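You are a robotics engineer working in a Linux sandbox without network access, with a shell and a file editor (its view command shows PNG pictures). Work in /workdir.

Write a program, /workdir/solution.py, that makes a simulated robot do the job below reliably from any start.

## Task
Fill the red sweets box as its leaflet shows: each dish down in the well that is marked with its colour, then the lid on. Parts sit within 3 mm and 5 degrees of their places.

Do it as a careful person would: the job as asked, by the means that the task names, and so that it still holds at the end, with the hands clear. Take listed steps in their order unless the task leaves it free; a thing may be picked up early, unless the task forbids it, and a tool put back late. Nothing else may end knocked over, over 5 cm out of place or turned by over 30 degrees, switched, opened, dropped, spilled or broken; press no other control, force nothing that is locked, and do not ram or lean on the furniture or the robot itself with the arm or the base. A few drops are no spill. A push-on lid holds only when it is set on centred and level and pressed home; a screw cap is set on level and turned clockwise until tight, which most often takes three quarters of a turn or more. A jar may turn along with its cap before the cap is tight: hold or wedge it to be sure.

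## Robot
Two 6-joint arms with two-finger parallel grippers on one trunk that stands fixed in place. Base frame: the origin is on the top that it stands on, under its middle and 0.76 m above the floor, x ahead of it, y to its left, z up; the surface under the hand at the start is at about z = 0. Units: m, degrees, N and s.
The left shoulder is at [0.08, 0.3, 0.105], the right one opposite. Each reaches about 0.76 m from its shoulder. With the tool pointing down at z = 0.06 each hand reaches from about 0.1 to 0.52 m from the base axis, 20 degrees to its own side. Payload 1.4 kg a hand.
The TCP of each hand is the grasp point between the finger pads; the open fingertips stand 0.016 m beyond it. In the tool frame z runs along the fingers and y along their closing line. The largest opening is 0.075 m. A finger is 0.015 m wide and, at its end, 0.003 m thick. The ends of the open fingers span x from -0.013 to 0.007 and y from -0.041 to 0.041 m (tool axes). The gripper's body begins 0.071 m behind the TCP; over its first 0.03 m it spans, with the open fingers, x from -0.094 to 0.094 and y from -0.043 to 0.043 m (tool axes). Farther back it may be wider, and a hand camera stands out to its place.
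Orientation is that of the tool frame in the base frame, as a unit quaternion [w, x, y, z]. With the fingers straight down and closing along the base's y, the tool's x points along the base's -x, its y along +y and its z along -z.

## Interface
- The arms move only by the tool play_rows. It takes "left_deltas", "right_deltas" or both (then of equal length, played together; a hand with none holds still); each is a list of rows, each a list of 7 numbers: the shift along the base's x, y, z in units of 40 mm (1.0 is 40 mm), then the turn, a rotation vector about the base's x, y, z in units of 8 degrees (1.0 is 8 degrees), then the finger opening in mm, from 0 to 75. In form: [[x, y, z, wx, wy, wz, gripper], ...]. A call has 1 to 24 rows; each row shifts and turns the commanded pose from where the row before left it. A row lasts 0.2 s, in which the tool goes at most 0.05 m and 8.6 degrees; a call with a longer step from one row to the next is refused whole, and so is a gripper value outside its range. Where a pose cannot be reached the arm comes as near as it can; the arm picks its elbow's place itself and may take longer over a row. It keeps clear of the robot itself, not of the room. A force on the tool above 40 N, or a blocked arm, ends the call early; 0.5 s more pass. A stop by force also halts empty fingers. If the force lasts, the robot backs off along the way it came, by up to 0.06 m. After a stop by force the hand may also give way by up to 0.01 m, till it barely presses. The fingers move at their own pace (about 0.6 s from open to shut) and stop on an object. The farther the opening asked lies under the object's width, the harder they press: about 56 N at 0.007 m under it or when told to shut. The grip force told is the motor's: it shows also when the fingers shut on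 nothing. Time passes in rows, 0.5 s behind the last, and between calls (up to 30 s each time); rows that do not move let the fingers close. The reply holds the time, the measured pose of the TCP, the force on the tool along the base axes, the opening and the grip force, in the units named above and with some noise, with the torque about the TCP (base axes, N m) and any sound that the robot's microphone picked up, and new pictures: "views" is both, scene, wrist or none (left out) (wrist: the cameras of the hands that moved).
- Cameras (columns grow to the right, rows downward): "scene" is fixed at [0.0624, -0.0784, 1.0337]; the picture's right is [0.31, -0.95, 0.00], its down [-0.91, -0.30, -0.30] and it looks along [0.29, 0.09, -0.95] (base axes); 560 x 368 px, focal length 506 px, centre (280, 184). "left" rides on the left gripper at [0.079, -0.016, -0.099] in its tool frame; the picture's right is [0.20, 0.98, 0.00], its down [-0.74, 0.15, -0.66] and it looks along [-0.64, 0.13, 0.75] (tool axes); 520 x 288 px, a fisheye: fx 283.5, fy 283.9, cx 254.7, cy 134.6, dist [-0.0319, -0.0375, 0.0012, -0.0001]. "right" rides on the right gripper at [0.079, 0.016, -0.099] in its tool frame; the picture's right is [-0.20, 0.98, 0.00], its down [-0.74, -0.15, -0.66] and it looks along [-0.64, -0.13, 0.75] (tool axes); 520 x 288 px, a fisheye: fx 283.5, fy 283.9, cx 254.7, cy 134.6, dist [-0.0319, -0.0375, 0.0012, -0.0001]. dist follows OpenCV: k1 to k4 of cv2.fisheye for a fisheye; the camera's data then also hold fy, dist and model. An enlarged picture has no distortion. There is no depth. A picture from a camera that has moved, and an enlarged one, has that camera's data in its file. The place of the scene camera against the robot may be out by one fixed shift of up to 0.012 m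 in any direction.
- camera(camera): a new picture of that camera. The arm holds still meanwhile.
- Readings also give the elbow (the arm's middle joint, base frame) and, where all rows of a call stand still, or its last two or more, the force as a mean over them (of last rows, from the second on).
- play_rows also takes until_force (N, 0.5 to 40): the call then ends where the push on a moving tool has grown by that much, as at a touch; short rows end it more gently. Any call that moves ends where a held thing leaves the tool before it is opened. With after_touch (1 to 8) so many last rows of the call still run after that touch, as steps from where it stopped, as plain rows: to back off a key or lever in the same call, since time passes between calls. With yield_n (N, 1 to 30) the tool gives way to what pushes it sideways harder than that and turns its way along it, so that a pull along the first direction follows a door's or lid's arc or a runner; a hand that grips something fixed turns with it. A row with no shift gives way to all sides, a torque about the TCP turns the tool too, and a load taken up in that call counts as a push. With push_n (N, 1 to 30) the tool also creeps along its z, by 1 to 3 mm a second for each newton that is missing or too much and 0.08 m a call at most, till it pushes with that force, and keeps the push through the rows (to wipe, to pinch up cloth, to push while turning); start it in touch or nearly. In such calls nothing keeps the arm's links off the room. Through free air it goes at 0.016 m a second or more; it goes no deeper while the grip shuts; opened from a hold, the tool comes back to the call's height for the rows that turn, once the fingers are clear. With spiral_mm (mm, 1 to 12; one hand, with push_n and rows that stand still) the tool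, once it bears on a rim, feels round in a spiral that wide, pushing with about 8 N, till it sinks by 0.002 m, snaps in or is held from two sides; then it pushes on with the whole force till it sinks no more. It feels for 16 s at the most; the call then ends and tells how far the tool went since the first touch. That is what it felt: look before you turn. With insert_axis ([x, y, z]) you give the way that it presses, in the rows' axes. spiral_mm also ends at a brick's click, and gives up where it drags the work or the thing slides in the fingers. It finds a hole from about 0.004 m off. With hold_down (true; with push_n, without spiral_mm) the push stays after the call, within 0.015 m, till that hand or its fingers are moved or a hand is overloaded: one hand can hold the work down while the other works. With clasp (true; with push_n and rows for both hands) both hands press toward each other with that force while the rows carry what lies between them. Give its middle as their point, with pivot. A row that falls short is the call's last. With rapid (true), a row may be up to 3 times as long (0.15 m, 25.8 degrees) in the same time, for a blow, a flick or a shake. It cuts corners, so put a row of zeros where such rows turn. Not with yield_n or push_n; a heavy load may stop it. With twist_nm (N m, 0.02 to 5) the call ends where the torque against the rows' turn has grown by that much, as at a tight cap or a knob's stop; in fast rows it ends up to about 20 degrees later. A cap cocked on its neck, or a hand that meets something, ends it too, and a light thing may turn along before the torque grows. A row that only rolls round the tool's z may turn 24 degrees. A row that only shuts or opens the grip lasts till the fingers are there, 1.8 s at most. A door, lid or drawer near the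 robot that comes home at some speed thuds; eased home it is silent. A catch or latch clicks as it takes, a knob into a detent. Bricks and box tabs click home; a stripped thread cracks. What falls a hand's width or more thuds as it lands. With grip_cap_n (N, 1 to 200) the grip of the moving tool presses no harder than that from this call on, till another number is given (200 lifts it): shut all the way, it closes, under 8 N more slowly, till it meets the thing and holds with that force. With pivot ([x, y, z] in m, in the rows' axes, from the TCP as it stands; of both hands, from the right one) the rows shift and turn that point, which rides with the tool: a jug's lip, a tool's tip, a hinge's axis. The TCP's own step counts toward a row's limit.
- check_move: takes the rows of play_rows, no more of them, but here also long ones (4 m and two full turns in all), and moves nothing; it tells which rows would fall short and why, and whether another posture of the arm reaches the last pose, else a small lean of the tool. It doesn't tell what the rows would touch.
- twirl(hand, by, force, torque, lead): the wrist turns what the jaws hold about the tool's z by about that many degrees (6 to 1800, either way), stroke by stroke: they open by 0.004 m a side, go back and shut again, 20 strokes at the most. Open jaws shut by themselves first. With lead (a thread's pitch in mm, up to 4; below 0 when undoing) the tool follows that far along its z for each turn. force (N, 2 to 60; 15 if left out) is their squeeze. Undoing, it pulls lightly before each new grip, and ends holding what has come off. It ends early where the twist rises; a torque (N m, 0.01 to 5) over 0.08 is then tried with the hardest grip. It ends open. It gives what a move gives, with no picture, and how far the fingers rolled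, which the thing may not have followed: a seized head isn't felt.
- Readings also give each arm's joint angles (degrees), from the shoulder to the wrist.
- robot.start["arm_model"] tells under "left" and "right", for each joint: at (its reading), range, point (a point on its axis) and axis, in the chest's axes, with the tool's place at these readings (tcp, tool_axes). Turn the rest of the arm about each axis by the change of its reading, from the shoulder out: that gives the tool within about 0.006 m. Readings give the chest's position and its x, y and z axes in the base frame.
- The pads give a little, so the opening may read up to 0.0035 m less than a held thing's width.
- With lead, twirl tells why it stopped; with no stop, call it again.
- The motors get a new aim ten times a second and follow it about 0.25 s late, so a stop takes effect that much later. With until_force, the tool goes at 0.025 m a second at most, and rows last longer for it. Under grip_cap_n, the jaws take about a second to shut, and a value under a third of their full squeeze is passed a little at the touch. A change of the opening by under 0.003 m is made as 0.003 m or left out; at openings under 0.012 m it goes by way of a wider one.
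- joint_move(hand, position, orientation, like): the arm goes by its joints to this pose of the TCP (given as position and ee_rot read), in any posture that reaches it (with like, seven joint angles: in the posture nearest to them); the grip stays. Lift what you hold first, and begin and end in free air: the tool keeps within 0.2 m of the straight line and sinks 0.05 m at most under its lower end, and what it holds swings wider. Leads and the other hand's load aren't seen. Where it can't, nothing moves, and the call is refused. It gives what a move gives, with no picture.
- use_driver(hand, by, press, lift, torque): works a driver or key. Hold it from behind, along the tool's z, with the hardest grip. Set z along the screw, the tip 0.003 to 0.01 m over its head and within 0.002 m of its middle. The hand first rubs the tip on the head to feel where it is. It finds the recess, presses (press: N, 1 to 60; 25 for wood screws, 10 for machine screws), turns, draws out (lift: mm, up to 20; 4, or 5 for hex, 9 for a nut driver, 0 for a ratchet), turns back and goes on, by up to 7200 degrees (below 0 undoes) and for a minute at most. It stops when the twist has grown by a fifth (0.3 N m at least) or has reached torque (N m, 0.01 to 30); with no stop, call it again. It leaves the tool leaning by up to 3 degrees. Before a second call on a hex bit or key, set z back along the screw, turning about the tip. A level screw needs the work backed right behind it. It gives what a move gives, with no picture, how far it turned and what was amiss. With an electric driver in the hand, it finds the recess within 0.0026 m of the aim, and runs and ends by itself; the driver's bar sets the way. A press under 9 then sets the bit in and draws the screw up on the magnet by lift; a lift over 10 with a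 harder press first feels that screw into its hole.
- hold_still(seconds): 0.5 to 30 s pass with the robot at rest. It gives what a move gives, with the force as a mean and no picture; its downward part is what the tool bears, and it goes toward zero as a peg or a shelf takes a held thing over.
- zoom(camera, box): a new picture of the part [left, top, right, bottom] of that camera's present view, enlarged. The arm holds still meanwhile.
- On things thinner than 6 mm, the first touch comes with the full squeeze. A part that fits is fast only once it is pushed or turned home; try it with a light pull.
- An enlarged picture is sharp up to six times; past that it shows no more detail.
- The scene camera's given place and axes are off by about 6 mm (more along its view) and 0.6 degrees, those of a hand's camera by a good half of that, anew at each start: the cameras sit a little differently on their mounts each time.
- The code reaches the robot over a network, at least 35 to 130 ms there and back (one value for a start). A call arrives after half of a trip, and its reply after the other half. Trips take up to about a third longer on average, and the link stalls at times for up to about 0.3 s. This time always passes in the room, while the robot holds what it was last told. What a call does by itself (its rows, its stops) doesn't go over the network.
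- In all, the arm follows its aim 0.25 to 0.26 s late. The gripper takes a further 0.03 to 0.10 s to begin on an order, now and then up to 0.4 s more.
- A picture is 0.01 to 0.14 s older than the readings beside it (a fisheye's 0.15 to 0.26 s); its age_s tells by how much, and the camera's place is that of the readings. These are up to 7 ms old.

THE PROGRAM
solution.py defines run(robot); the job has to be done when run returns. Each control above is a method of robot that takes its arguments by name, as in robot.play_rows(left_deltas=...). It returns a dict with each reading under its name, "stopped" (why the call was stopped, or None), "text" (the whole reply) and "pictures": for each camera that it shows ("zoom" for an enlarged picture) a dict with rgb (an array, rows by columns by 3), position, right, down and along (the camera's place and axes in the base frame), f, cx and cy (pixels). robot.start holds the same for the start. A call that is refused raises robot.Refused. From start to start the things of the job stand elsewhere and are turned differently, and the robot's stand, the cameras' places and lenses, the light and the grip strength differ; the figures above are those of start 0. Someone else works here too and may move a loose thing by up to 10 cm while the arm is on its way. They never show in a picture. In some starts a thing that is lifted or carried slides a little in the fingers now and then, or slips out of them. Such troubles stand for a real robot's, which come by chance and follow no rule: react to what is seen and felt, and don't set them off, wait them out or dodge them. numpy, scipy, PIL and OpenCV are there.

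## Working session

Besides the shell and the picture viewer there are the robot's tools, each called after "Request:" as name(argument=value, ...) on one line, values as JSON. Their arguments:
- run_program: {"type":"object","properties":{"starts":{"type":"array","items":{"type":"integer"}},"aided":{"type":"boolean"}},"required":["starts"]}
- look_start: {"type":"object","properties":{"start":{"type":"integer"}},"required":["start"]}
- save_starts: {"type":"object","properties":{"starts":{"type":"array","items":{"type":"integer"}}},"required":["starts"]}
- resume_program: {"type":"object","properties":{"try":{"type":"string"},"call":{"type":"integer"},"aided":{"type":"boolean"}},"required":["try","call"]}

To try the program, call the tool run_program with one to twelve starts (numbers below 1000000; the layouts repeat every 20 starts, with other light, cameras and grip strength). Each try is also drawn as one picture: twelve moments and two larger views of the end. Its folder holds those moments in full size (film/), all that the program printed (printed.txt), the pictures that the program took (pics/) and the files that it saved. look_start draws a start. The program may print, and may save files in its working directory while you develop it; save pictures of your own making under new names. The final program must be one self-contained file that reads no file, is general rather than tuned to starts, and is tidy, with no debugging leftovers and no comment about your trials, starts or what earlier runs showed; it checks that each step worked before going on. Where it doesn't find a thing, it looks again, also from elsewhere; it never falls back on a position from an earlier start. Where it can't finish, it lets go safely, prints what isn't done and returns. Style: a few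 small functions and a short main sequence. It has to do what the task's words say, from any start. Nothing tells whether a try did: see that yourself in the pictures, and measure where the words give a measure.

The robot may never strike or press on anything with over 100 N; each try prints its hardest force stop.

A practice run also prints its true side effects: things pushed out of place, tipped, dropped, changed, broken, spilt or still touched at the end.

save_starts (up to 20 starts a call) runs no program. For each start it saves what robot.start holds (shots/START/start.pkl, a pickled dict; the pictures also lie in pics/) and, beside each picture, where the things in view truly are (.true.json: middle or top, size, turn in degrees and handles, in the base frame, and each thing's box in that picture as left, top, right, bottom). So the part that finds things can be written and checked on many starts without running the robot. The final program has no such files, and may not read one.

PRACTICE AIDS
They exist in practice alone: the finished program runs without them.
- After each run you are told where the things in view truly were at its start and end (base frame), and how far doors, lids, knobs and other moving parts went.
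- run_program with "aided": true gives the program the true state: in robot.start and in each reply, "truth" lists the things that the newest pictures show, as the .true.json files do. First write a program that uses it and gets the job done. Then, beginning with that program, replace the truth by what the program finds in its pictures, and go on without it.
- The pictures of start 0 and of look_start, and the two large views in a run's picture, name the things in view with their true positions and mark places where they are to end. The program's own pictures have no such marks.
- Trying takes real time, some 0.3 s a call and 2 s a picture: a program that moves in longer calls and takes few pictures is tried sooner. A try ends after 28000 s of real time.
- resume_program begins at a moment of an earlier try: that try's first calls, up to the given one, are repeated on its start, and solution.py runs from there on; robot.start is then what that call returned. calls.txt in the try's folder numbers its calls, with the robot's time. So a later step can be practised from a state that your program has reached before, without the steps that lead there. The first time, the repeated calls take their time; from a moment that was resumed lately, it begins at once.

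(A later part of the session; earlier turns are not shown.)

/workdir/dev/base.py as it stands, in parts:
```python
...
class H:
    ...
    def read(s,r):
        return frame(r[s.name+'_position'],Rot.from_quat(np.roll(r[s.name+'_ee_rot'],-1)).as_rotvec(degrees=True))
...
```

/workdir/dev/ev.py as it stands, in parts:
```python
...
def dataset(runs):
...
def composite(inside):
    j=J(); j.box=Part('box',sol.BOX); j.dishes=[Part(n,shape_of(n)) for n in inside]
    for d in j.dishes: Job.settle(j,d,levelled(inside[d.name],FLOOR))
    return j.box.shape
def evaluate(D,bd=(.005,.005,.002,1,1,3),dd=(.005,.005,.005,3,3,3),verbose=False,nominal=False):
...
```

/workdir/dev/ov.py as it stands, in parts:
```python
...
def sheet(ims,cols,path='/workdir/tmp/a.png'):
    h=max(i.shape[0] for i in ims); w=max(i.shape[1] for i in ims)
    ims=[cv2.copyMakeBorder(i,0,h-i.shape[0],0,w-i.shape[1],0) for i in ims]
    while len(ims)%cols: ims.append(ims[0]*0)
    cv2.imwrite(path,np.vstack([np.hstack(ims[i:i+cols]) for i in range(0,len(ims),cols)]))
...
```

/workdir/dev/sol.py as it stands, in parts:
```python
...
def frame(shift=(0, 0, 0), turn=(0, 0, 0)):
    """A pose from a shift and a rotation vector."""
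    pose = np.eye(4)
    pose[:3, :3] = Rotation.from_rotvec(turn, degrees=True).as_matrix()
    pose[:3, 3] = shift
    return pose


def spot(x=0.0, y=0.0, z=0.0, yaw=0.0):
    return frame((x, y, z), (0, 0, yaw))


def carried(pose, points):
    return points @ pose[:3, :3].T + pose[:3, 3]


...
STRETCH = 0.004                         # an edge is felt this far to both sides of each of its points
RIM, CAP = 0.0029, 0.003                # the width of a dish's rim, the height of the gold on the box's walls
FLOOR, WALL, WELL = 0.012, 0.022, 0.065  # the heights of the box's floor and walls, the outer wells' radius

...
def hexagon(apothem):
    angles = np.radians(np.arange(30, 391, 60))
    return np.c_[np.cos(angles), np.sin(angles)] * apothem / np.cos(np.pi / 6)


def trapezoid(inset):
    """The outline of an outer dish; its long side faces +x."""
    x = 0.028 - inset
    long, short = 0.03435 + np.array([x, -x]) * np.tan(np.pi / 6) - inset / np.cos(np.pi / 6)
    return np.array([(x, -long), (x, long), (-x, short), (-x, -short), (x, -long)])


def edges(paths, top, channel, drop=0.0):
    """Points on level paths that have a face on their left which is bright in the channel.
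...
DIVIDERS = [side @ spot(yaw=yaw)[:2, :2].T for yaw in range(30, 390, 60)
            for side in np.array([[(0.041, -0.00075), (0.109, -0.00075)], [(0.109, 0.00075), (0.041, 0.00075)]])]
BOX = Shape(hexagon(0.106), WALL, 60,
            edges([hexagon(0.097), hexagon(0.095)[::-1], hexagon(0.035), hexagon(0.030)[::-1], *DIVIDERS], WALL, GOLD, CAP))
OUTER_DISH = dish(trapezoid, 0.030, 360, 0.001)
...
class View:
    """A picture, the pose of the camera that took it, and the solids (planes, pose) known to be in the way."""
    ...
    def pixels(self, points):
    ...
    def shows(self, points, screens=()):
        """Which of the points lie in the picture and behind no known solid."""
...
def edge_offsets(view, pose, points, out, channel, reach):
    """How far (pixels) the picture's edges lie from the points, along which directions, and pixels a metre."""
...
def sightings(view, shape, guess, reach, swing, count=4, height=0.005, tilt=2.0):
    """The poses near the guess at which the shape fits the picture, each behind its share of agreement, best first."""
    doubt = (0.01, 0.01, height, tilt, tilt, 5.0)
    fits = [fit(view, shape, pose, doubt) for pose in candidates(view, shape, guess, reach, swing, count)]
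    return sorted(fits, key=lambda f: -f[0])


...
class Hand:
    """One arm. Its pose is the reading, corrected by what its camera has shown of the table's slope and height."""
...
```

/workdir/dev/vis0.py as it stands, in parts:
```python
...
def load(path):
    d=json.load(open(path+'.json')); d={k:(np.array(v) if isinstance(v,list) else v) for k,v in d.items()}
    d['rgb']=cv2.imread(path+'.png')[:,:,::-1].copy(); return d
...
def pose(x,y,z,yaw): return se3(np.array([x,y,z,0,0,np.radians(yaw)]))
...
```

Request:
resume_program(try="008_start1", call=153, aided=true)

```text
start 1: the program crashed; ended at 198 s after 61 calls; force stops 0; side effects: none; picture: runs/009_start1/film.png
truly, at the start (base frame, m): sweets box base middle [0.355, 0.0, 0.011], turned -90.0 degrees; coconut dish middle [0.166, 0.056, 0.015], turned -75.0 degrees; melon seed dish middle [0.417, 0.199, 0.015], turned -68.0 degrees; winter melon dish middle [0.265, 0.325, 0.015], turned -90.0 degrees; kumquat dish middle [0.182, 0.201, 0.015], turned -45.0 degrees; tamarind dish middle [0.345, 0.34, 0.015], turned -91.0 degrees; ginger dish middle [0.466, 0.342, 0.015], turned -105.0 degrees; lotus seed dish middle [0.47, -0.165, 0.023], turned -80.0 degrees; sweets box lid middle [0.283, -0.276, 0.041], turned -101.0 degrees; sweets box leaflet middle [0.619, 0.02, 0.133], turned -90.0 degrees
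truly, at the end (base frame, m): sweets box base middle [0.355, 0.0, 0.011], turned -90.0 degrees; coconut dish middle [0.419, 0.0, 0.027], turned -91.0 degrees; melon seed dish middle [0.388, 0.055, 0.027], turned -30.0 degrees; winter melon dish middle [0.265, 0.325, 0.015], turned -90.0 degrees; kumquat dish middle [0.291, -0.001, 0.027], turned 89.0 degrees; tamarind dish middle [0.345, 0.34, 0.015], turned -91.0 degrees; ginger dish middle [0.466, 0.342, 0.015], turned -105.0 degrees; lotus seed dish middle [0.47, -0.165, 0.023], turned -80.0 degrees; sweets box lid middle [0.283, -0.276, 0.041], turned -101.0 degrees; sweets box leaflet middle [0.619, 0.02, 0.133], turned -90.0 degrees
Traceback (most recent call last):
  File "solution.py", line 55, in run
    r=robot.camera(camera='scene'); t=[t for t in r['truth'] if 'base' in t['name']][0]['box']
                                      ~~~~~~~~~~~~~~~~~~~~~~~~~~~~~~~~~~~~~~~~~~~~~~~~~^^^^^^^
KeyError: 'box'
```

```bash
cd /workdir/dev && ls ../runs/009_start1/pics | tr '\n' ' ' | cut -c1-1500; python3 - <<'E'
from ev import *
from vis0 import load as lp
fs=sorted(glob.glob('../runs/009_start1/pics/*_zoom.png'))
ims=[cv2.resize(cv2.imread(f),None,fx=.5,fy=.5,interpolation=cv2.INTER_AREA) for f in fs]
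sheet(ims,6)
E
```

```text
180_left.json 180_left.png 181_zoom.json 181_zoom.png 183_left.json 183_left.png 184_zoom.json 184_zoom.png 187_left.json 187_left.png 188_zoom.json 188_zoom.png 190_left.json 190_left.png 191_zoom.json 191_zoom.png 193_left.json 193_left.png 194_zoom.json 194_zoom.png 196_left.json 196_left.png 197_zoom.json 197_zoom.png 199_left.json 199_left.png 200_zoom.json 200_zoom.png 202_left.json 202_left.png 203_zoom.json 203_zoom.png 206_left.json 206_left.png 207_zoom.json 207_zoom.png 212_right.json 212_right.png 213_zoom.json 213_zoom.png 215_right.json 215_right.png 216_zoom.json 216_zoom.png 218_right.json 218_right.png 220_zoom.json 220_zoom.png 222_right.json 222_right.png 223_zoom.json 223_zoom.png 225_right.json 225_right.png 226_zoom.json 226_zoom.png 228_right.json 228_right.png 229_zoom.json 229_zoom.png 231_right.json 231_right.png 232_zoom.json 232_zoom.png 234_right.json 234_right.png 235_zoom.json 235_zoom.png 237_right.json 237_right.png 238_zoom.json 238_zoom.png 242_scene.json 242_scene.png 
```

View /workdir/tmp/a.png

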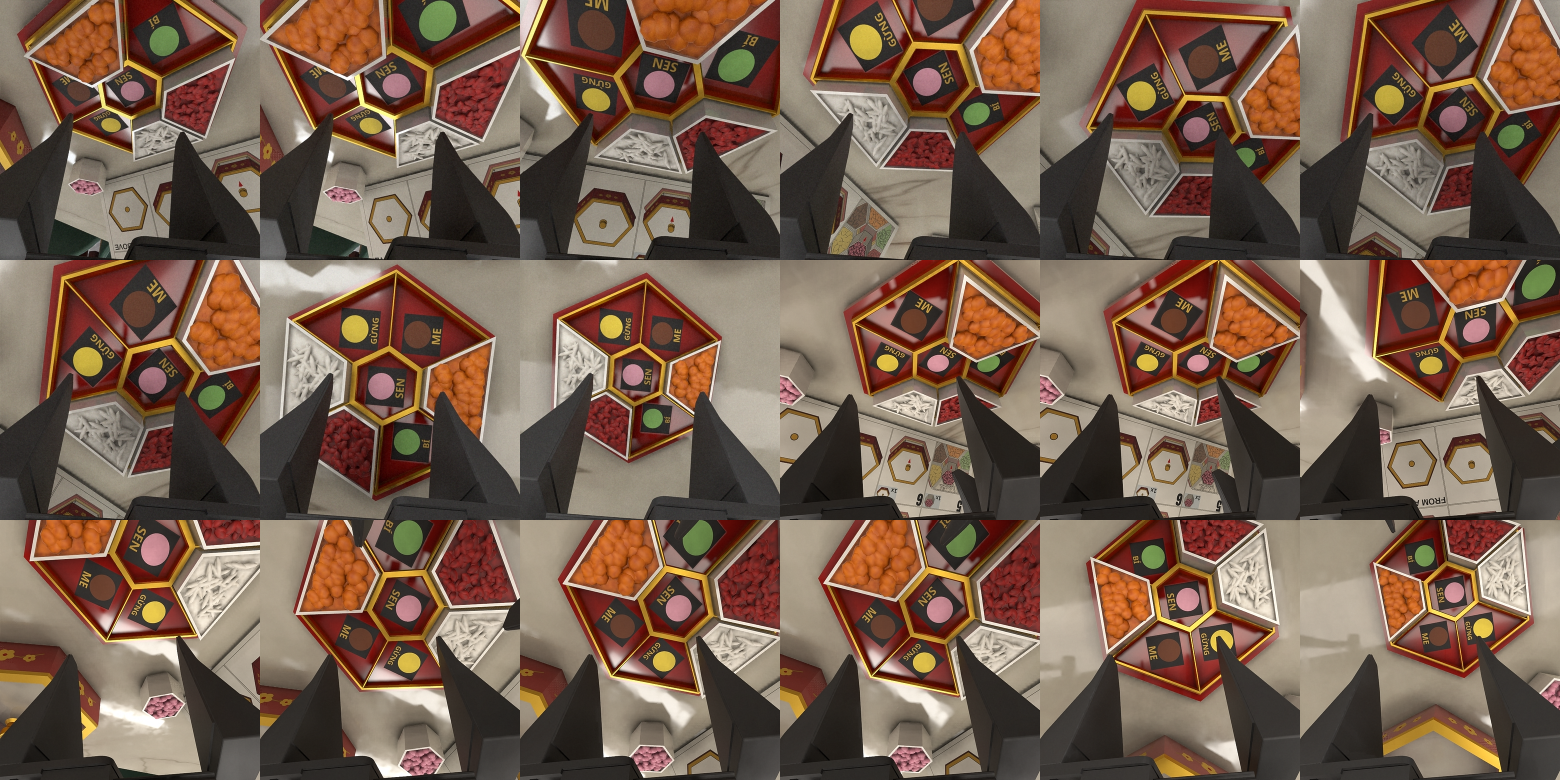

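```bash
cd /workdir/dev && cat > ba.py <<'E'
from ev import *
from vis0 import load as lp
from scipy.optimize import least_squares
import sys
st=pickle.load(open('../shots/1/start.pkl','rb'))
class R: start=st
hands={'left':Hand(R,'left',1),'right':Hand(R,'right',-1)}
ins={'white':spot(.064,0,FLOOR,-.5),'red':spot(.033,.055,FLOOR,60),'orange':spot(-.064,-.001,FLOOR,179)}
B=composite(ins)
E0=B.edges; nb=len(BOX.edges)
grp=np.zeros(len(E0),int); own=np.full(len(E0),-1)
ap=np.sum(E0[:nb,:2]*E0[:nb,3:5],axis=1)
grp[:nb]=np.select([abs(ap-.097)<1e-4,abs(ap+.095)<1e-4,abs(ap-.035)<1e-4,abs(ap+.030)<1e-4],[0,1,2,3],4)
nd=(len(E0)-nb)//3; no=len(edges([trapezoid(0)],0,0))
for i in range(3): own[nb+i*nd:nb+(i+1)*nd]=i; grp[nb+i*nd:nb+i*nd+no]=5; grp[nb+i*nd+no:nb+(i+1)*nd]=6
cen=np.array([p[:3,3] for p in ins.values()])
raws=sorted(glob.glob('../runs/009_start1/pics/*_left.png')+glob.glob('../runs/009_start1/pics/*_right.png')); zooms=sorted(glob.glob('../runs/009_start1/pics/*_zoom.png'))
views=[];poses=[]
for fr,fz in zip(raws,zooms):
    h=hands['left' if 'left' in fr else 'right']; vr=View(lp(fr[:-4])); v=View(lp(fz[:-4])) if sys.argv[1]=='zoom' else vr
    T=vr.pose@inv(h.camera); v.screens=[(FINGER,T@np.diag([1,s,1,1])@spot(y=.0375)) for s in (1,-1)]
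    s,p=sightings(v,B,spot(.355,0),.03,8,4,.01,4)[0]; s,p=fit(v,B,p,(.01,.01,.01,4,4,4))
    if s>.7: views.append(v);poses.append(p)
print(len(views))
def model(g):
    P=E0[:,:3].copy(); out=np.c_[E0[:,3:5],np.zeros(len(E0))]
    P+=out*g[grp][:,None]*MM
    P[:,2]+=np.array([0,0,g[7],g[7],g[8],g[9],g[9]])[grp]*MM
    for i in range(3):
        m=own==i; d=g[10+3*i:13+3*i]; P[m]=carried(spot(d[0]*MM,d[1]*MM,0,d[2]),P[m]-cen[i])+cen[i]
    return P
g=np.zeros(19); x=np.zeros((len(views),6))
for it in range(3):
    obs=[]
    for v,p,xi in zip(views,poses,x):
        T=p@frame(xi[:3]*MM,xi[3:]); P=model(g); out=np.c_[E0[:,3:5],np.zeros(len(E0))]
        facing=np.sum((carried(inv(T),v.pose[:3,3])-P)*out,axis=1)>0
        seen=v.shows(carried(T,P),[(pl,T) for pl in B.screens])&(~facing|(grp==5))
        idx=np.flatnonzero(seen); off,ac,sc=edge_offsets(v,T,P[idx],out[idx],E0[idx,6].astype(int),1.2*MM)
        ok=np.isfinite(off); obs.append((idx[ok],(v.pixels(carried(T,P[idx]))+off[:,None]*ac)[ok],ac[ok]))
    def res(z):
        g=z[:19]; P=model(g); r=[]
        for v,p,xi,(idx,uv,ac) in zip(views,poses,z[19:].reshape(-1,6),obs):
            r.append(np.sum((uv-v.pixels(carried(p@frame(xi[:3]*MM,xi[3:]),P[idx])))*ac,axis=1))
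        return np.concatenate([*r,g[10:]*3,g[:10]*.01,[(g[0]-g[1])*30]])
    s=least_squares(res,np.r_[g,x.ravel()],loss='cauchy',f_scale=.4,max_nfev=15); g,x=s.x[:19],s.x[19:].reshape(-1,6)
    np.set_printoptions(precision=2)
    print('out shifts wall o/i, ring o/i, div, rim o/i',g[:7],'dz ring,div,rim',g[7:10],'dishes',g[10:],'med',np.median(np.abs(s.fun)).round(2))
print(x)
pickle.dump((g,x,poses),open(f'ba_{sys.argv[1]}.pkl','wb'))
E
python3 ba.py zoom | head -5; python3 ba.py raw | head -5
```

```text
18
out shifts wall o/i, ring o/i, div, rim o/i [-8.17  8.49 -3.19  2.98  0.11 -2.2   1.73] dz ring,div,rim [-0.08 -0.3  -1.44] dishes [-5.58  0.26 -0.02 -2.9  -4.2   0.28  5.13  0.54  0.38] med 0.07
out shifts wall o/i, ring o/i, div, rim o/i [-7.18  7.54 -2.85  2.68  0.1  -1.88  1.44] dz ring,div,rim [-0.04 -0.19 -1.2 ] dishes [-4.87  0.26 -0.01 -2.54 -3.6   0.3   4.45  0.55  0.45] med 0.08
out shifts wall o/i, ring o/i, div, rim o/i [-7.49  7.84 -2.97  2.78  0.1  -1.98  1.54] dz ring,div,rim [-0.03 -0.2  -1.26] dishes [-5.09  0.26 -0.02 -2.65 -3.79  0.3   4.66  0.55  0.43] med 0.08
[[ -9.11   7.16  15.63   0.28  -0.02   0.03]
18
out shifts wall o/i, ring o/i, div, rim o/i [-6.92  7.93 -2.74  2.91  0.62 -1.86  1.54] dz ring,div,rim [-0.16 -0.48 -1.  ] dishes [-4.95  0.26 -0.05 -2.51 -3.66  0.23  4.58  0.53  0.46] med 0.1
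out shifts wall o/i, ring o/i, div, rim o/i [-0.49  1.7  -0.49  0.94  0.71  0.23 -0.31] dz ring,div,rim [ 0.   -0.38  0.35] dishes [-0.56  0.28 -0.   -0.27  0.19  0.29  0.01  0.44  0.49] med 0.1
out shifts wall o/i, ring o/i, div, rim o/i [-6.84  7.84 -2.7   2.89  0.64 -1.83  1.51] dz ring,div,rim [-0.17 -0.51 -0.99] dishes [-4.89  0.28 -0.04 -2.49 -3.59  0.24  4.51  0.52  0.47] med 0.1
[[-7.83  5.97 13.41 -0.29  0.06 -0.26]
```

```bash
cd /workdir/dev && python3 - <<'E'
s=open('ba.py').read()
s=s.replace("    P+=out*g[grp][:,None]*MM\n","    g=g.copy(); g[1]=g[0]\n    P+=out*g[grp][:,None]*MM\n    for i,q in enumerate(ins.values()):\n        sl=(own==i)&(np.abs(out@q[:3,0])<.9); P[sl]+=out[sl]*g[19+grp[sl]-5][:,None]*MM\n")
s=s.replace("g=np.zeros(19)","g=np.zeros(21)").replace("z[:19]","z[:21]").replace("z[19:]","z[21:]").replace("s.x[:19],s.x[19:]","s.x[:21],s.x[21:]")
s=s.replace("g[10:]*3,g[:10]*.01,[(g[0]-g[1])*30]]","g[10:19]*.3,g[:10]*.01]").replace("'dishes',g[10:]","'dishes',g[10:19],'slant extra',g[19:]").replace("print(x)","print(np.array([[(p@frame(xi[:3]*MM,xi[3:]))[2,3]*1e3] for p,xi in zip(poses,x)]).T)")
open('ba.py','w').write(s)
E
python3 ba.py zoom | tail -2; python3 ba.py raw | tail -2
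```

```text
out shifts wall o/i, ring o/i, div, rim o/i [ 0.27  0.   -0.17  0.41  0.18  0.25 -0.5 ] dz ring,div,rim [-0.09 -0.31  0.29] dishes [-0.01  0.3  -0.02 -0.05  0.64  0.31 -0.47  0.5   0.43] slant extra [ 0.18 -0.17] med 0.07
[[ -2.11  -1.4   -1.27  -2.62  -3.6   -3.09  -2.72 -10.39  -9.16  -7.67  -7.73  -6.64  -5.76  -5.71  -5.42  -4.76 -13.34 -10.78]]
out shifts wall o/i, ring o/i, div, rim o/i [ 0.63 -0.   -0.03  0.65  0.75  0.33 -0.42] dz ring,div,rim [-0.2  -0.54  0.58] dishes [-0.    0.3  -0.05  0.03  0.65  0.27 -0.41  0.5   0.5 ] slant extra [ 0.15 -0.19] med 0.1
[[ -2.19  -2.82  -1.9   -3.23  -3.83  -3.51  -3.13 -10.78  -8.85  -7.91  -7.96  -6.84  -5.84  -6.05  -5.77  -5.2  -13.55 -10.32]]
```

```bash
cd /workdir/dev && python3 - <<'E'
s=open('sol.py').read()
s=s.replace("RIM, CAP = 0.0029, 0.003 ","RIM, CAP = 0.0027, 0.003 ").replace("0.012, 0.022, 0.065 ","0.012, 0.022, 0.0643")
s=s.replace("0.03435 +","0.0345 +").replace("(0.041, -0.00075), (0.109, -0.00075)], [(0.109, 0.00075), (0.041, 0.00075)","(0.041, -0.0014), (0.108, -0.0014)], [(0.108, 0.0014), (0.041, 0.0014)")
s=s.replace("hexagon(0.097), hexagon(0.095)[::-1], hexagon(0.035), hexagon(0.030)[::-1]","hexagon(0.0968), hexagon(0.0937)[::-1], hexagon(0.0346), hexagon(0.0292)[::-1]")
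open('sol.py','w').write(s)
E
python3 - <<'E'
from ev import *
D=dataset(['008_start1','008_start5']); D=D[::4]
R=evaluate(D)
def groups(R):
    for key in dict.fromkeys((d['run'],d['part']) for d in D):
        m=[i for i,d in enumerate(D) if (d['run'],d['part'])==key]; print(key,len(m),R[m,:5].mean(0),R[m,:4].std(0),'box z,tilt',R[m,7:9].mean(0),[D[i]['n'] for i in m][:3])
groups(R)
for b,v,w in ((.15,1,.3),(.6,1,.3),(.3,.5,.3),(.3,2,.3),(.3,1,.1),(.3,1,1)):
    sol.BLUR,sol.VAGUE,sol.WEIGHT=b,v,w; print(b,v,w,end=' '); evaluate(D)
E
```

```text
rms xy 1.37 max 5.64 z 1.21 max 3.3 yaw 0.44 | old xy 2.75 z 3.45 | shares min 0.79 0.78 mean 0.94 0.93
('008_start1', 'red') 5 [-0.   0.1  0.9 -0.2  0.8] [0.5 0.5 0.4 0.2] box z,tilt [0.1 0.4] [30, 38, 45]
('008_start1', 'white') 2 [ 0.8  2.7 -1.   1.2  1.7] [0.8 2.7 1.5 0.1] box z,tilt [2.3 0.7] [89, 96]
('008_start1', 'orange') 3 [-0.1 -1.8 -0.4  0.3  1.5] [0.2 0.4 0.2 0. ] box z,tilt [3.8 0.7] [135, 142, 149]
('008_start1', 'green') 11 [ 0.8  0.9 -0.4 -0.4  3.1] [1.1 0.9 1.1 0.3] box z,tilt [-0.1  0.4] [181, 188, 195]
('008_start1', 'yellow') 21 [-0.6  0.2  1.3 -0.1  2. ] [0.5 0.4 0.9 0.3] box z,tilt [7.3 1.2] [317, 324, 331]
('008_start1', 'brown') 2 [-0.7  1.1  1.4  0.5  0.4] [0.  0.1 0.1 0. ] box z,tilt [1.  0.5] [561, 568]
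('008_start1', 'lid') 1 [2.6 1.5 1.5 0.2 0.9] [0. 0. 0. 0.] box z,tilt [-0.2  1. ] [681]
('008_start5', 'red') 4 [-0.1  0.2  0.  -0.3  0.7] [0.2 0.2 0.4 0.4] box z,tilt [-0.   0.5] [34, 41, 48]
('008_start5', 'white') 14 [-0.   0.8  0.7 -0.4  0.7] [0.3 0.5 0.6 0.3] box z,tilt [0.3 1.4] [77, 84, 91]
('008_start5', 'orange') 3 [ 0.6 -0.2  0.2 -0.1  1.4] [0.  1.7 0.7 0.4] box z,tilt [-0.1  0.5] [299, 306, 313]
('008_start5', 'yellow') 13 [ 0.2 -0.4  0.9 -0.1  1.8] [0.5 0.7 0.6 0.2] box z,tilt [1.4 0.9] [411, 417, 425]
('008_start5', 'brown') 2 [-0.8  1.2 -0.3 -0.3  0.5] [0.  0.6 0.2 0.3] box z,tilt [2.7 0.2] [584, 590]
0.15 1 0.3 rms xy 1.38 max 5.86 z 1.21 max 3.3 yaw 0.43 | old xy 2.75 z 3.45 | shares min 0.78 0.78 mean 0.94 0.93
0.6 1 0.3 rms xy 1.36 max 5.54 z 1.23 max 3.3 yaw 0.44 | old xy 2.75 z 3.45 | shares min 0.79 0.78 mean 0.94 0.93
0.3 0.5 0.3 rms xy 1.40 max 4.77 z 1.40 max 3.7 yaw 0.46 | old xy 2.75 z 3.45 | shares min 0.79 0.74 mean 0.94 0.92
0.3 2 0.3 rms xy 1.35 max 5.71 z 1.14 max 2.6 yaw 0.42 | old xy 2.75 z 3.45 | shares min 0.78 0.83 mean 0.94 0.93
0.3 1 0.1 rms xy 1.34 max 3.53 z 2.74 max 8.1 yaw 0.38 | old xy 2.75 z 3.45 | shares min 0.79 0.59 mean 0.94 0.89
0.3 1 1 rms xy 1.95 max 5.72 z 1.37 max 3.2 yaw 0.63 | old xy 2.75 z 3.45 | shares min 0.79 0.83 mean 0.93 0.93
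```

```bash
cd /workdir; wc -l dev/*.py; sed -n 1,330p dev/sol.py
```

```text
   53 dev/ba.py
   40 dev/base.py
   14 dev/dbg.py
   45 dev/ev.py
   53 dev/geo1.py
   34 dev/kin.py
   41 dev/ov.py
  239 dev/p1_vision.py
   74 dev/shim.py
  772 dev/sol.py
   21 dev/t1.py
   17 dev/t2.py
   59 dev/t3.py
   18 dev/t4.py
   25 dev/t5.py
   25 dev/t6.py
   33 dev/t7.py
   21 dev/t8.py
   29 dev/tplan.py
   32 dev/vis0.py
 1645 total
"""Fills the sweets box: each dish into the well of its colour, then the lid.

The scene camera finds the parts. A hand's camera guides each grip and, seeing the held part and the box in one
picture, steers the part into its place. Poses are 4 x 4 matrices, lengths are in metres and angles in degrees.
"""
from collections import namedtuple

import cv2
import numpy as np
from numpy.linalg import inv, norm
from scipy.optimize import linear_sum_assignment
from scipy.spatial import ConvexHull
from scipy.spatial.transform import Rotation

MM = 0.001


# ---------------------------------------------------------------- geometry

def frame(shift=(0, 0, 0), turn=(0, 0, 0)):
    """A pose from a shift and a rotation vector."""
    pose = np.eye(4)
    pose[:3, :3] = Rotation.from_rotvec(turn, degrees=True).as_matrix()
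    pose[:3, 3] = shift
    return pose


def spot(x=0.0, y=0.0, z=0.0, yaw=0.0):
    return frame((x, y, z), (0, 0, yaw))


def carried(pose, points):
    return points @ pose[:3, :3].T + pose[:3, 3]


def turn_of(pose):
    return Rotation.from_matrix(pose[:3, :3]).as_rotvec(degrees=True)


def tilt_of(pose):
    return np.degrees(np.arccos(np.clip(pose[2, 2], -1, 1)))


def levelled(pose, z=0.0):
    return spot(*pose[:2, 3], z, np.degrees(np.arctan2(pose[1, 0] - pose[0, 1], pose[0, 0] + pose[1, 1])))


def apart(a, b):
    """How far two poses lie apart, with a degree counted as a millimetre."""
    return np.hypot(norm(a[:3, 3] - b[:3, 3]), MM * norm(turn_of(inv(a) @ b)))


def solid(points):
    """The planes that bound the points' convex hull."""
    return np.unique(ConvexHull(points).equations.round(6), axis=0)


def prism(outline, bottom, top):
    return solid([(x, y, z) for x, y in outline for z in (bottom, top)])


# ---------------------------------------------------------------- the parts

WHITE, GOLD, DARK = range(3)            # the channels in which edges are sought
STRETCH = 0.004                         # an edge is felt this far to both sides of each of its points
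RIM, CAP = 0.0027, 0.003                # the width of a dish's rim, the height of the gold on the box's walls
FLOOR, WALL, WELL = 0.012, 0.022, 0.0643 # the heights of the box's floor and walls, the outer wells' radius

# edges: what it is known by; screens: solids that hide what lies behind; grip: the height and width to hold it at.
Shape = namedtuple("Shape", "outline height symmetry edges screens grip", defaults=((), None))


def hexagon(apothem):
    angles = np.radians(np.arange(30, 391, 60))
    return np.c_[np.cos(angles), np.sin(angles)] * apothem / np.cos(np.pi / 6)


def trapezoid(inset):
    """The outline of an outer dish; its long side faces +x."""
    x = 0.028 - inset
    long, short = 0.0345 + np.array([x, -x]) * np.tan(np.pi / 6) - inset / np.cos(np.pi / 6)
    return np.array([(x, -long), (x, long), (-x, short), (-x, -short), (x, -long)])


def edges(paths, top, channel, drop=0.0):
    """Points on level paths that have a face on their left which is bright in the channel.

    Each row: x, y, z, the way out of the face (x, y), how far its bright side reaches down, the channel.
    """
    rows = []
    for a, b in (side for path in paths for side in zip(path, path[1:])):
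        length = norm(b - a)
        for run in np.linspace(STRETCH, length - STRETCH, int(length / STRETCH) - 1):
            rows.append([*(a + (b - a) * run / length), top, (b - a)[1] / length, (a - b)[0] / length, drop, channel])
    return np.array(rows)


def dish(outline, height, symmetry, heap):
    """outline(inset) gives the dish's outline; heap is how far the sweets stand above its rim."""
    lines = [edges([outline(0)], height, WHITE), edges([outline(RIM)[::-1]], height, WHITE, 0.002), edges([outline(0)], 0, WHITE)]
    screens = [prism(outline(1.5 * MM), 0, height - 1.5 * MM), prism(outline(0.009), 0, height + heap - MM)]
    return Shape(outline(0), height, symmetry, np.vstack(lines), screens, (height - 0.006, 0.056))


def hexagon_ring(inner, outer, bottom, top):
    return [prism([*hexagon(inner)[i:i + 2], *hexagon(outer)[i:i + 2]], bottom, top) for i in range(6)]


DIVIDERS = [side @ spot(yaw=yaw)[:2, :2].T for yaw in range(30, 390, 60)
            for side in np.array([[(0.041, -0.0014), (0.108, -0.0014)], [(0.108, 0.0014), (0.041, 0.0014)]])]
BOX = Shape(hexagon(0.106), WALL, 60,
            edges([hexagon(0.0968), hexagon(0.0937)[::-1], hexagon(0.0346), hexagon(0.0292)[::-1], *DIVIDERS], WALL, GOLD, CAP))
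OUTER_DISH = dish(trapezoid, 0.030, 360, 0.001)
MIDDLE_DISH = dish(lambda inset: hexagon(0.028 - inset), 0.046, 60, 0.004)
LID = Shape(hexagon(0.103), 0.055, 60, edges([hexagon(0.103), hexagon(0.0893)[::-1]], 0.055, GOLD),
            [*hexagon_ring(0.0893, 0.103, 0.052, 0.0535), *hexagon_ring(0.099, 0.103, 0, 0.052),
             prism(hexagon(0.012), 0.055, 0.081)], (0.072, 0.022))

# In the leaflet's order: the colours of the sweets and of their well's mark (see View.colour).
COLOURS = {"red": ((0.89, -0.02, -0.15), (1.04, -0.01, 0.00)),
           "white": ((-0.01, -0.02, 0.06), (-0.01, -0.02, 0.13)),
           "orange": ((0.57, 0.69, 0.05), (0.51, 0.82, 0.12)),
           "green": ((-0.33, 0.48, -0.29), (-0.29, 0.47, -0.11)),
           "yellow": ((0.11, 0.83, 0.08), (0.08, 0.84, 0.11)),
           "brown": ((0.32, 0.13, -0.37), (0.37, 0.18, -0.24)),
           "pink": ((0.36, -0.18, 0.02), (0.29, -0.15, 0.10))}
SWEETS, MARKS = np.array(list(COLOURS.values())).swapaxes(0, 1)
WELLS = [spot(yaw=yaw) @ spot(WELL, 0, FLOOR) for yaw in range(0, 360, 60)] + [spot(z=FLOOR)]


class Part:
    """pose: where it was last seen; seat: its place in the box's frame; rest: where it sits in that frame."""

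    def __init__(self, name, shape, seat=None):
        self.name, self.shape, self.seat = name, shape, seat
        self.pose = self.rest = None


# ---------------------------------------------------------------- seeing

class View:
    """A picture, the pose of the camera that took it, and the solids (planes, pose) known to be in the way."""

    def __init__(self, picture):
        self.picture, self.screens = picture, []
        self.pose = frame(picture["position"], turn_of(np.array([picture[a] for a in ("right", "down", "along")]).T))
        self.rgb = picture["rgb"].astype(np.float32)
        r, g, b = cv2.split(cv2.GaussianBlur(self.rgb, (0, 0), 0.6))
        self.channels = cv2.merge([np.minimum(g, b), g - b, -r])

    def pixels(self, points):
        x, y, z = np.moveaxis((points - self.pose[:3, 3]) @ self.pose[:3, :3], -1, 0)
        p = self.picture
        if p.get("model") == "fisheye":
            radius = np.hypot(x, y) + 1e-12
            angle = np.minimum(np.arctan2(radius, z), 1.3)
            scale = angle * np.polyval([*p["dist"][::-1], 1], angle ** 2) / radius
        else:
            scale = 1 / np.maximum(z, 1e-3)
        return np.stack([p["f"] * x * scale + p["cx"], p.get("fy", p["f"]) * y * scale + p["cy"]], -1) - 0.5

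    def within(self, pixels, border=3):
        return np.all((pixels > border) & (pixels < np.array(self.rgb.shape[1::-1]) - 1 - border), axis=-1)

    def shows(self, points, screens=()):
        """Which of the points lie in the picture and behind no known solid."""
        seen = self.within(self.pixels(points))
        for planes, pose in [*self.screens, *screens]:
            planes = planes @ inv(pose)
            near, far = (p @ planes[:, :3].T + planes[:, 3] - MM for p in (points, self.pose[:3, 3]))
            cross = near / (near - far + 1e-12)
            seen &= np.where(near > far, cross, 0).max(axis=1) >= np.where(near < far, cross, 1).min(axis=1).clip(0, 1)
        return seen

    def colour(self, pose, radius):
        """Of the patch at the pose, against the room's grey: log red/green, log green/blue and half of log red."""
        points = carried(pose, radius * np.mgrid[-1:1:9j, -1:1:9j, 0:1].reshape(3, -1).T)
        points = points[self.shows(points)]
        if len(points) < 20:
            return np.full(3, 9.0)
        room = self.rgb[::4, ::4].reshape(-1, 3)
        room = room[(room.max(axis=1) > 80) & (room.max(axis=1) < 235)]
        hue = np.ptp(room, axis=1) / room.max(axis=1)
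        grey = np.median(room[hue <= max(0.25, hue.min())], axis=0)
        r, g, b = np.log((np.median(sampled(self.rgb, self.pixels(points)[None])[0], axis=0) + 10) / (grey + 10))
        return np.array([r - g, g - b, r / 2])


def sampled(image, pixels):
    return cv2.remap(image, pixels.astype(np.float32), None, cv2.INTER_LINEAR, borderMode=cv2.BORDER_REPLICATE)


def visible_edges(view, shape, pose):
    """The shape's edge points in view, in its frame: places, ways out, channels, whether they face the camera,
    and how far up or down from there the edge may seem to lie (a side that faces the camera can be light or dark)."""
    points, out = shape.edges[:, :3].copy(), np.c_[shape.edges[:, 3:5], np.zeros(len(shape.edges))]
    facing = np.sum((carried(inv(pose), view.pose[:3, 3]) - points) * out, axis=1) > 0
    vague = np.outer(facing * shape.edges[:, 5] / 2, (0, 0, 1))
    seen = view.shows(carried(pose, points), [(planes, pose) for planes in shape.screens])
    return (a[seen] for a in (points - vague, out, shape.edges[:, 6].astype(int), facing, vague))


def edge_offsets(view, pose, points, out, channel, reach):
    """How far (pixels) the picture's edges lie from the points, along which directions, and pixels a metre."""
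    at = view.pixels(carried(pose, points))
    along, outward = (view.pixels(carried(pose, points + STRETCH * d)) - at for d in (np.cross(out, (0, 0, 1)), out))
    scale = np.maximum(norm(along, axis=1), norm(outward, axis=1)) / STRETCH
    across = along[:, ::-1] * (1, -1) / norm(along, axis=1)[:, None]
    across *= np.sign(np.sum(across * outward, axis=1))[:, None]
    spread = np.linspace(-1, 1, 33)
    steps = spread * np.maximum(reach * scale, 2.5)[:, None]
    line = at[:, None] + steps[..., None] * across[:, None]
    falls = [(sampled(view.channels, line + (run * along - 0.75 * across)[:, None])
              - sampled(view.channels, line + (run * along + 0.75 * across)[:, None]))[np.arange(len(at)), :, channel]
             for run in np.linspace(-0.9, 0.9, 7)]
    fall = np.mean(falls, axis=0) - 0.5 * np.std(falls, axis=0)
    before, middle, after = fall[:, :-2], fall[:, 1:-1], fall[:, 2:]
    worth = (middle >= before) * (middle > after) * (middle > 1.5) * middle * np.exp(-spread[1:-1] ** 2)
    summit = steps[:, 1:-1] + steps[:, 17:18] * (after - before) / np.maximum(4 * middle - 2 * after - 2 * before, 1e-6)
    return np.where(worth.any(axis=1), summit[np.arange(len(at)), worth.argmax(axis=1)], np.nan), across, scale


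def fit(view, shape, pose, doubt, reaches=(5, 4, 3, 2, 1.5, 1, 1)):
    """Draws the shape's edges onto those in the picture. Gives the share of edge points that agree, and the pose.

    doubt: how far the first pose may be out along and about its axes; reaches: how far (mm) each round searches.
    """
    first, share = pose, 0.0
    stiffness = np.r_[doubt, BLUR] ** -2.0       # the seventh unknown is how much blur widens bright lines (pixels)
    units = np.r_[[0.1 * MM] * 3, [0.1] * 3]
    nudges = [frame(n[:3], n[3:]) for n in np.diag(units)]
    for reach in reaches:
        points, out, channel, facing, vague = visible_edges(view, shape, pose)
        if len(points) < 16:
            return 0.0, pose
        offset, across, scale = edge_offsets(view, pose, points, out, channel, reach * MM + vague[:, 2])
        at = view.pixels(carried(pose, points))
        *moves, leeway = [np.sum((view.pixels(carried(pose, moved)) - at) * across, axis=1)
                          for moved in [*(carried(n, points) for n in nudges), points + vague]]
        slope = np.c_[np.transpose(moves) / units, np.ones(len(at))]
        found, offset = np.isfinite(offset), np.nan_to_num(offset)
        drift = np.r_[(inv(first) @ pose)[:3, 3], turn_of(inv(first) @ pose), 0]
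        width, step = np.maximum(0.3 * reach * MM * scale, 0.6) + VAGUE * np.abs(leeway), np.zeros(7)
        for _ in range(5):
            weight = WEIGHT * found / (width * (1 + ((offset - slope @ step) / width) ** 2)) ** 2
            step = np.linalg.solve(slope.T * weight @ slope + np.diag(stiffness),
                                   slope.T * weight @ offset - stiffness * drift)
        pose = pose @ frame(step[:3], step[3:6])
        agree = found & (np.abs(offset - slope @ step) < 1.3 * width)
        share = agree.sum() / max(np.sum(agree | ~facing), min(0.35 * len(shape.edges), 80))
    return share, pose


BLUR, VAGUE, WEIGHT = 0.3, 1.0, 0.3


def straight_lines(view, plane, channel, half, cell):
    """The picture laid onto a plane, as a field of edge directions (doubled angles) of 2 * half + 1 cells square."""
    axis = (np.arange(4 * half + 2) - 2 * half - 0.5) * cell / 2
    x, y = np.meshgrid(axis, axis)
    pixels = view.pixels(carried(plane, np.dstack([x, y, 0 * x])))
    grain = np.clip(norm(pixels[2 * half, 2 * half] - pixels[2 * half + 1, 2 * half + 1]), 0.5, 10)
    plan = sampled(cv2.GaussianBlur(view.channels[..., channel], (0, 0), 0.3 * grain), pixels)
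    slope = (cv2.Sobel(plan, -1, 1, 0) + 1j * cv2.Sobel(plan, -1, 0, 1)) / 8 * view.within(pixels)
    lines = slope ** 2 / (np.abs(slope) ** 2 + 9)
    lines = np.dstack([lines.real, lines.imag]).astype(np.float32)
    return cv2.GaussianBlur(cv2.resize(lines, None, fx=0.5, fy=0.5, interpolation=cv2.INTER_AREA), (0, 0), 0.8)


def candidates(view, shape, guess, reach, swing, count, cell=0.002):
    """The poses within reach and swing of the guess where the picture has edges like the shape's."""
    half, span = int(norm(shape.edges[:, :2], axis=1).max() / cell) + 2, int(reach / cell)
    swing = min(swing, shape.symmetry / 2)
    yaws = np.linspace(-swing, swing, int(swing * half / 40) + 3)
    scores = np.zeros((len(yaws), 2 * span + 1, 2 * span + 1), np.float32)
    for top, channel in np.unique(shape.edges[shape.edges[:, 2] > 0][:, (2, 6)], axis=0):
        x, y, _, out_x, out_y = shape.edges[shape.edges[:, 2] == top, :5].T
        lines = straight_lines(view, guess @ spot(z=top), int(channel), half + span, cell)
        for score, turn in zip(scores, np.exp(1j * np.radians(yaws))):
            at, way = (x + 1j * y) * turn / cell, ((out_x + 1j * out_y) * turn) ** 2
            stencil = np.zeros((2 * half + 1, 2 * half + 1, 2), np.float32)
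            np.add.at(stencil, (np.rint(at.imag).astype(int) + half, np.rint(at.real).astype(int) + half),
                      np.c_[way.real, way.imag])
            score += cv2.matchTemplate(lines, stencil, cv2.TM_CCORR)
    score, which = scores.max(axis=0), scores.argmax(axis=0)
    for _ in range(count):
        row, column = np.unravel_index(score.argmax(), score.shape)
        yield guess @ spot((column - span) * cell, (row - span) * cell, 0, yaws[which[row, column]])
        cv2.circle(score, (int(column), int(row)), 2 + span // 10, float(scores.min()), -1)


def sightings(view, shape, guess, reach, swing, count=4, height=0.005, tilt=2.0):
    """The poses near the guess at which the shape fits the picture, each behind its share of agreement, best first."""
    doubt = (0.01, 0.01, height, tilt, tilt, 5.0)
    fits = [fit(view, shape, pose, doubt) for pose in candidates(view, shape, guess, reach, swing, count)]
    return sorted(fits, key=lambda f: -f[0])


def is_it(view, part, pose):
    """Whether a thing of the part's shape at this pose has the part's colour too."""
    if part.name not in COLOURS:
        return True
    misses = norm(SWEETS - view.colour(pose @ spot(z=part.shape.height - 0.003), 0.015), axis=1)
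    return misses.min() < 0.5 and list(COLOURS)[misses.argmin()] == part.name


def sight(view, part, searches, enough=0.6):
    """Looks for the part where it should be, then by each search (reach, swing, ...), and notes where it is."""
    doubt = (0.005, 0.005, 0.005, 3, 3, 3)
    for search in (None, *searches):
        found = sightings(view, part.shape, part.pose, *search) if search else [(1, part.pose)]
        for _, pose in [f for f in found if f[0] > 0.7 * enough]:
            share, pose = fit(view, part.shape, pose, doubt)
            if share > (enough if search else 0.85) and is_it(view, part, pose):
                part.pose = pose
                return True
    return False


# ---------------------------------------------------------------- the arms

DOWN = frame(turn=(0, 180, 0))
PAD = np.array([-0.002, 0, 0.008])      # the middle of the finger pads, in the tool frame
CLEAR = 0.065                           # the height at which a load passes over everything but the lid's knob
FINGER = solid(MM * np.array([(5, 0, 14), (-6, 0, 14), (-33, 0, -20), (-33, 0, -60), (20, 0, -60), (5, 3, 14), (-6, 3, 14),
                              (10, 12, -20), (-20, 12, -20), (15, 25, -60), (-25, 25, -60)]))
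# The open fingers' outlines as the left camera sees them: y, and a path of (x, z), in the tool frame (mm).
FINGER_LINES = [(37.5, [(-2.9, 13.7), (-29.6, -24.5)]), (43, [(26.2, -52.4), (11.3, -20.8), (-2.4, 26.0)]),
                (-37.5, [(4.9, 14.2), (-6.1, 13.9), (-32.7, -19.1)]), (-43, [(12.5, -29.2), (8.5, -15.8), (2.1, 18.5)])]
```

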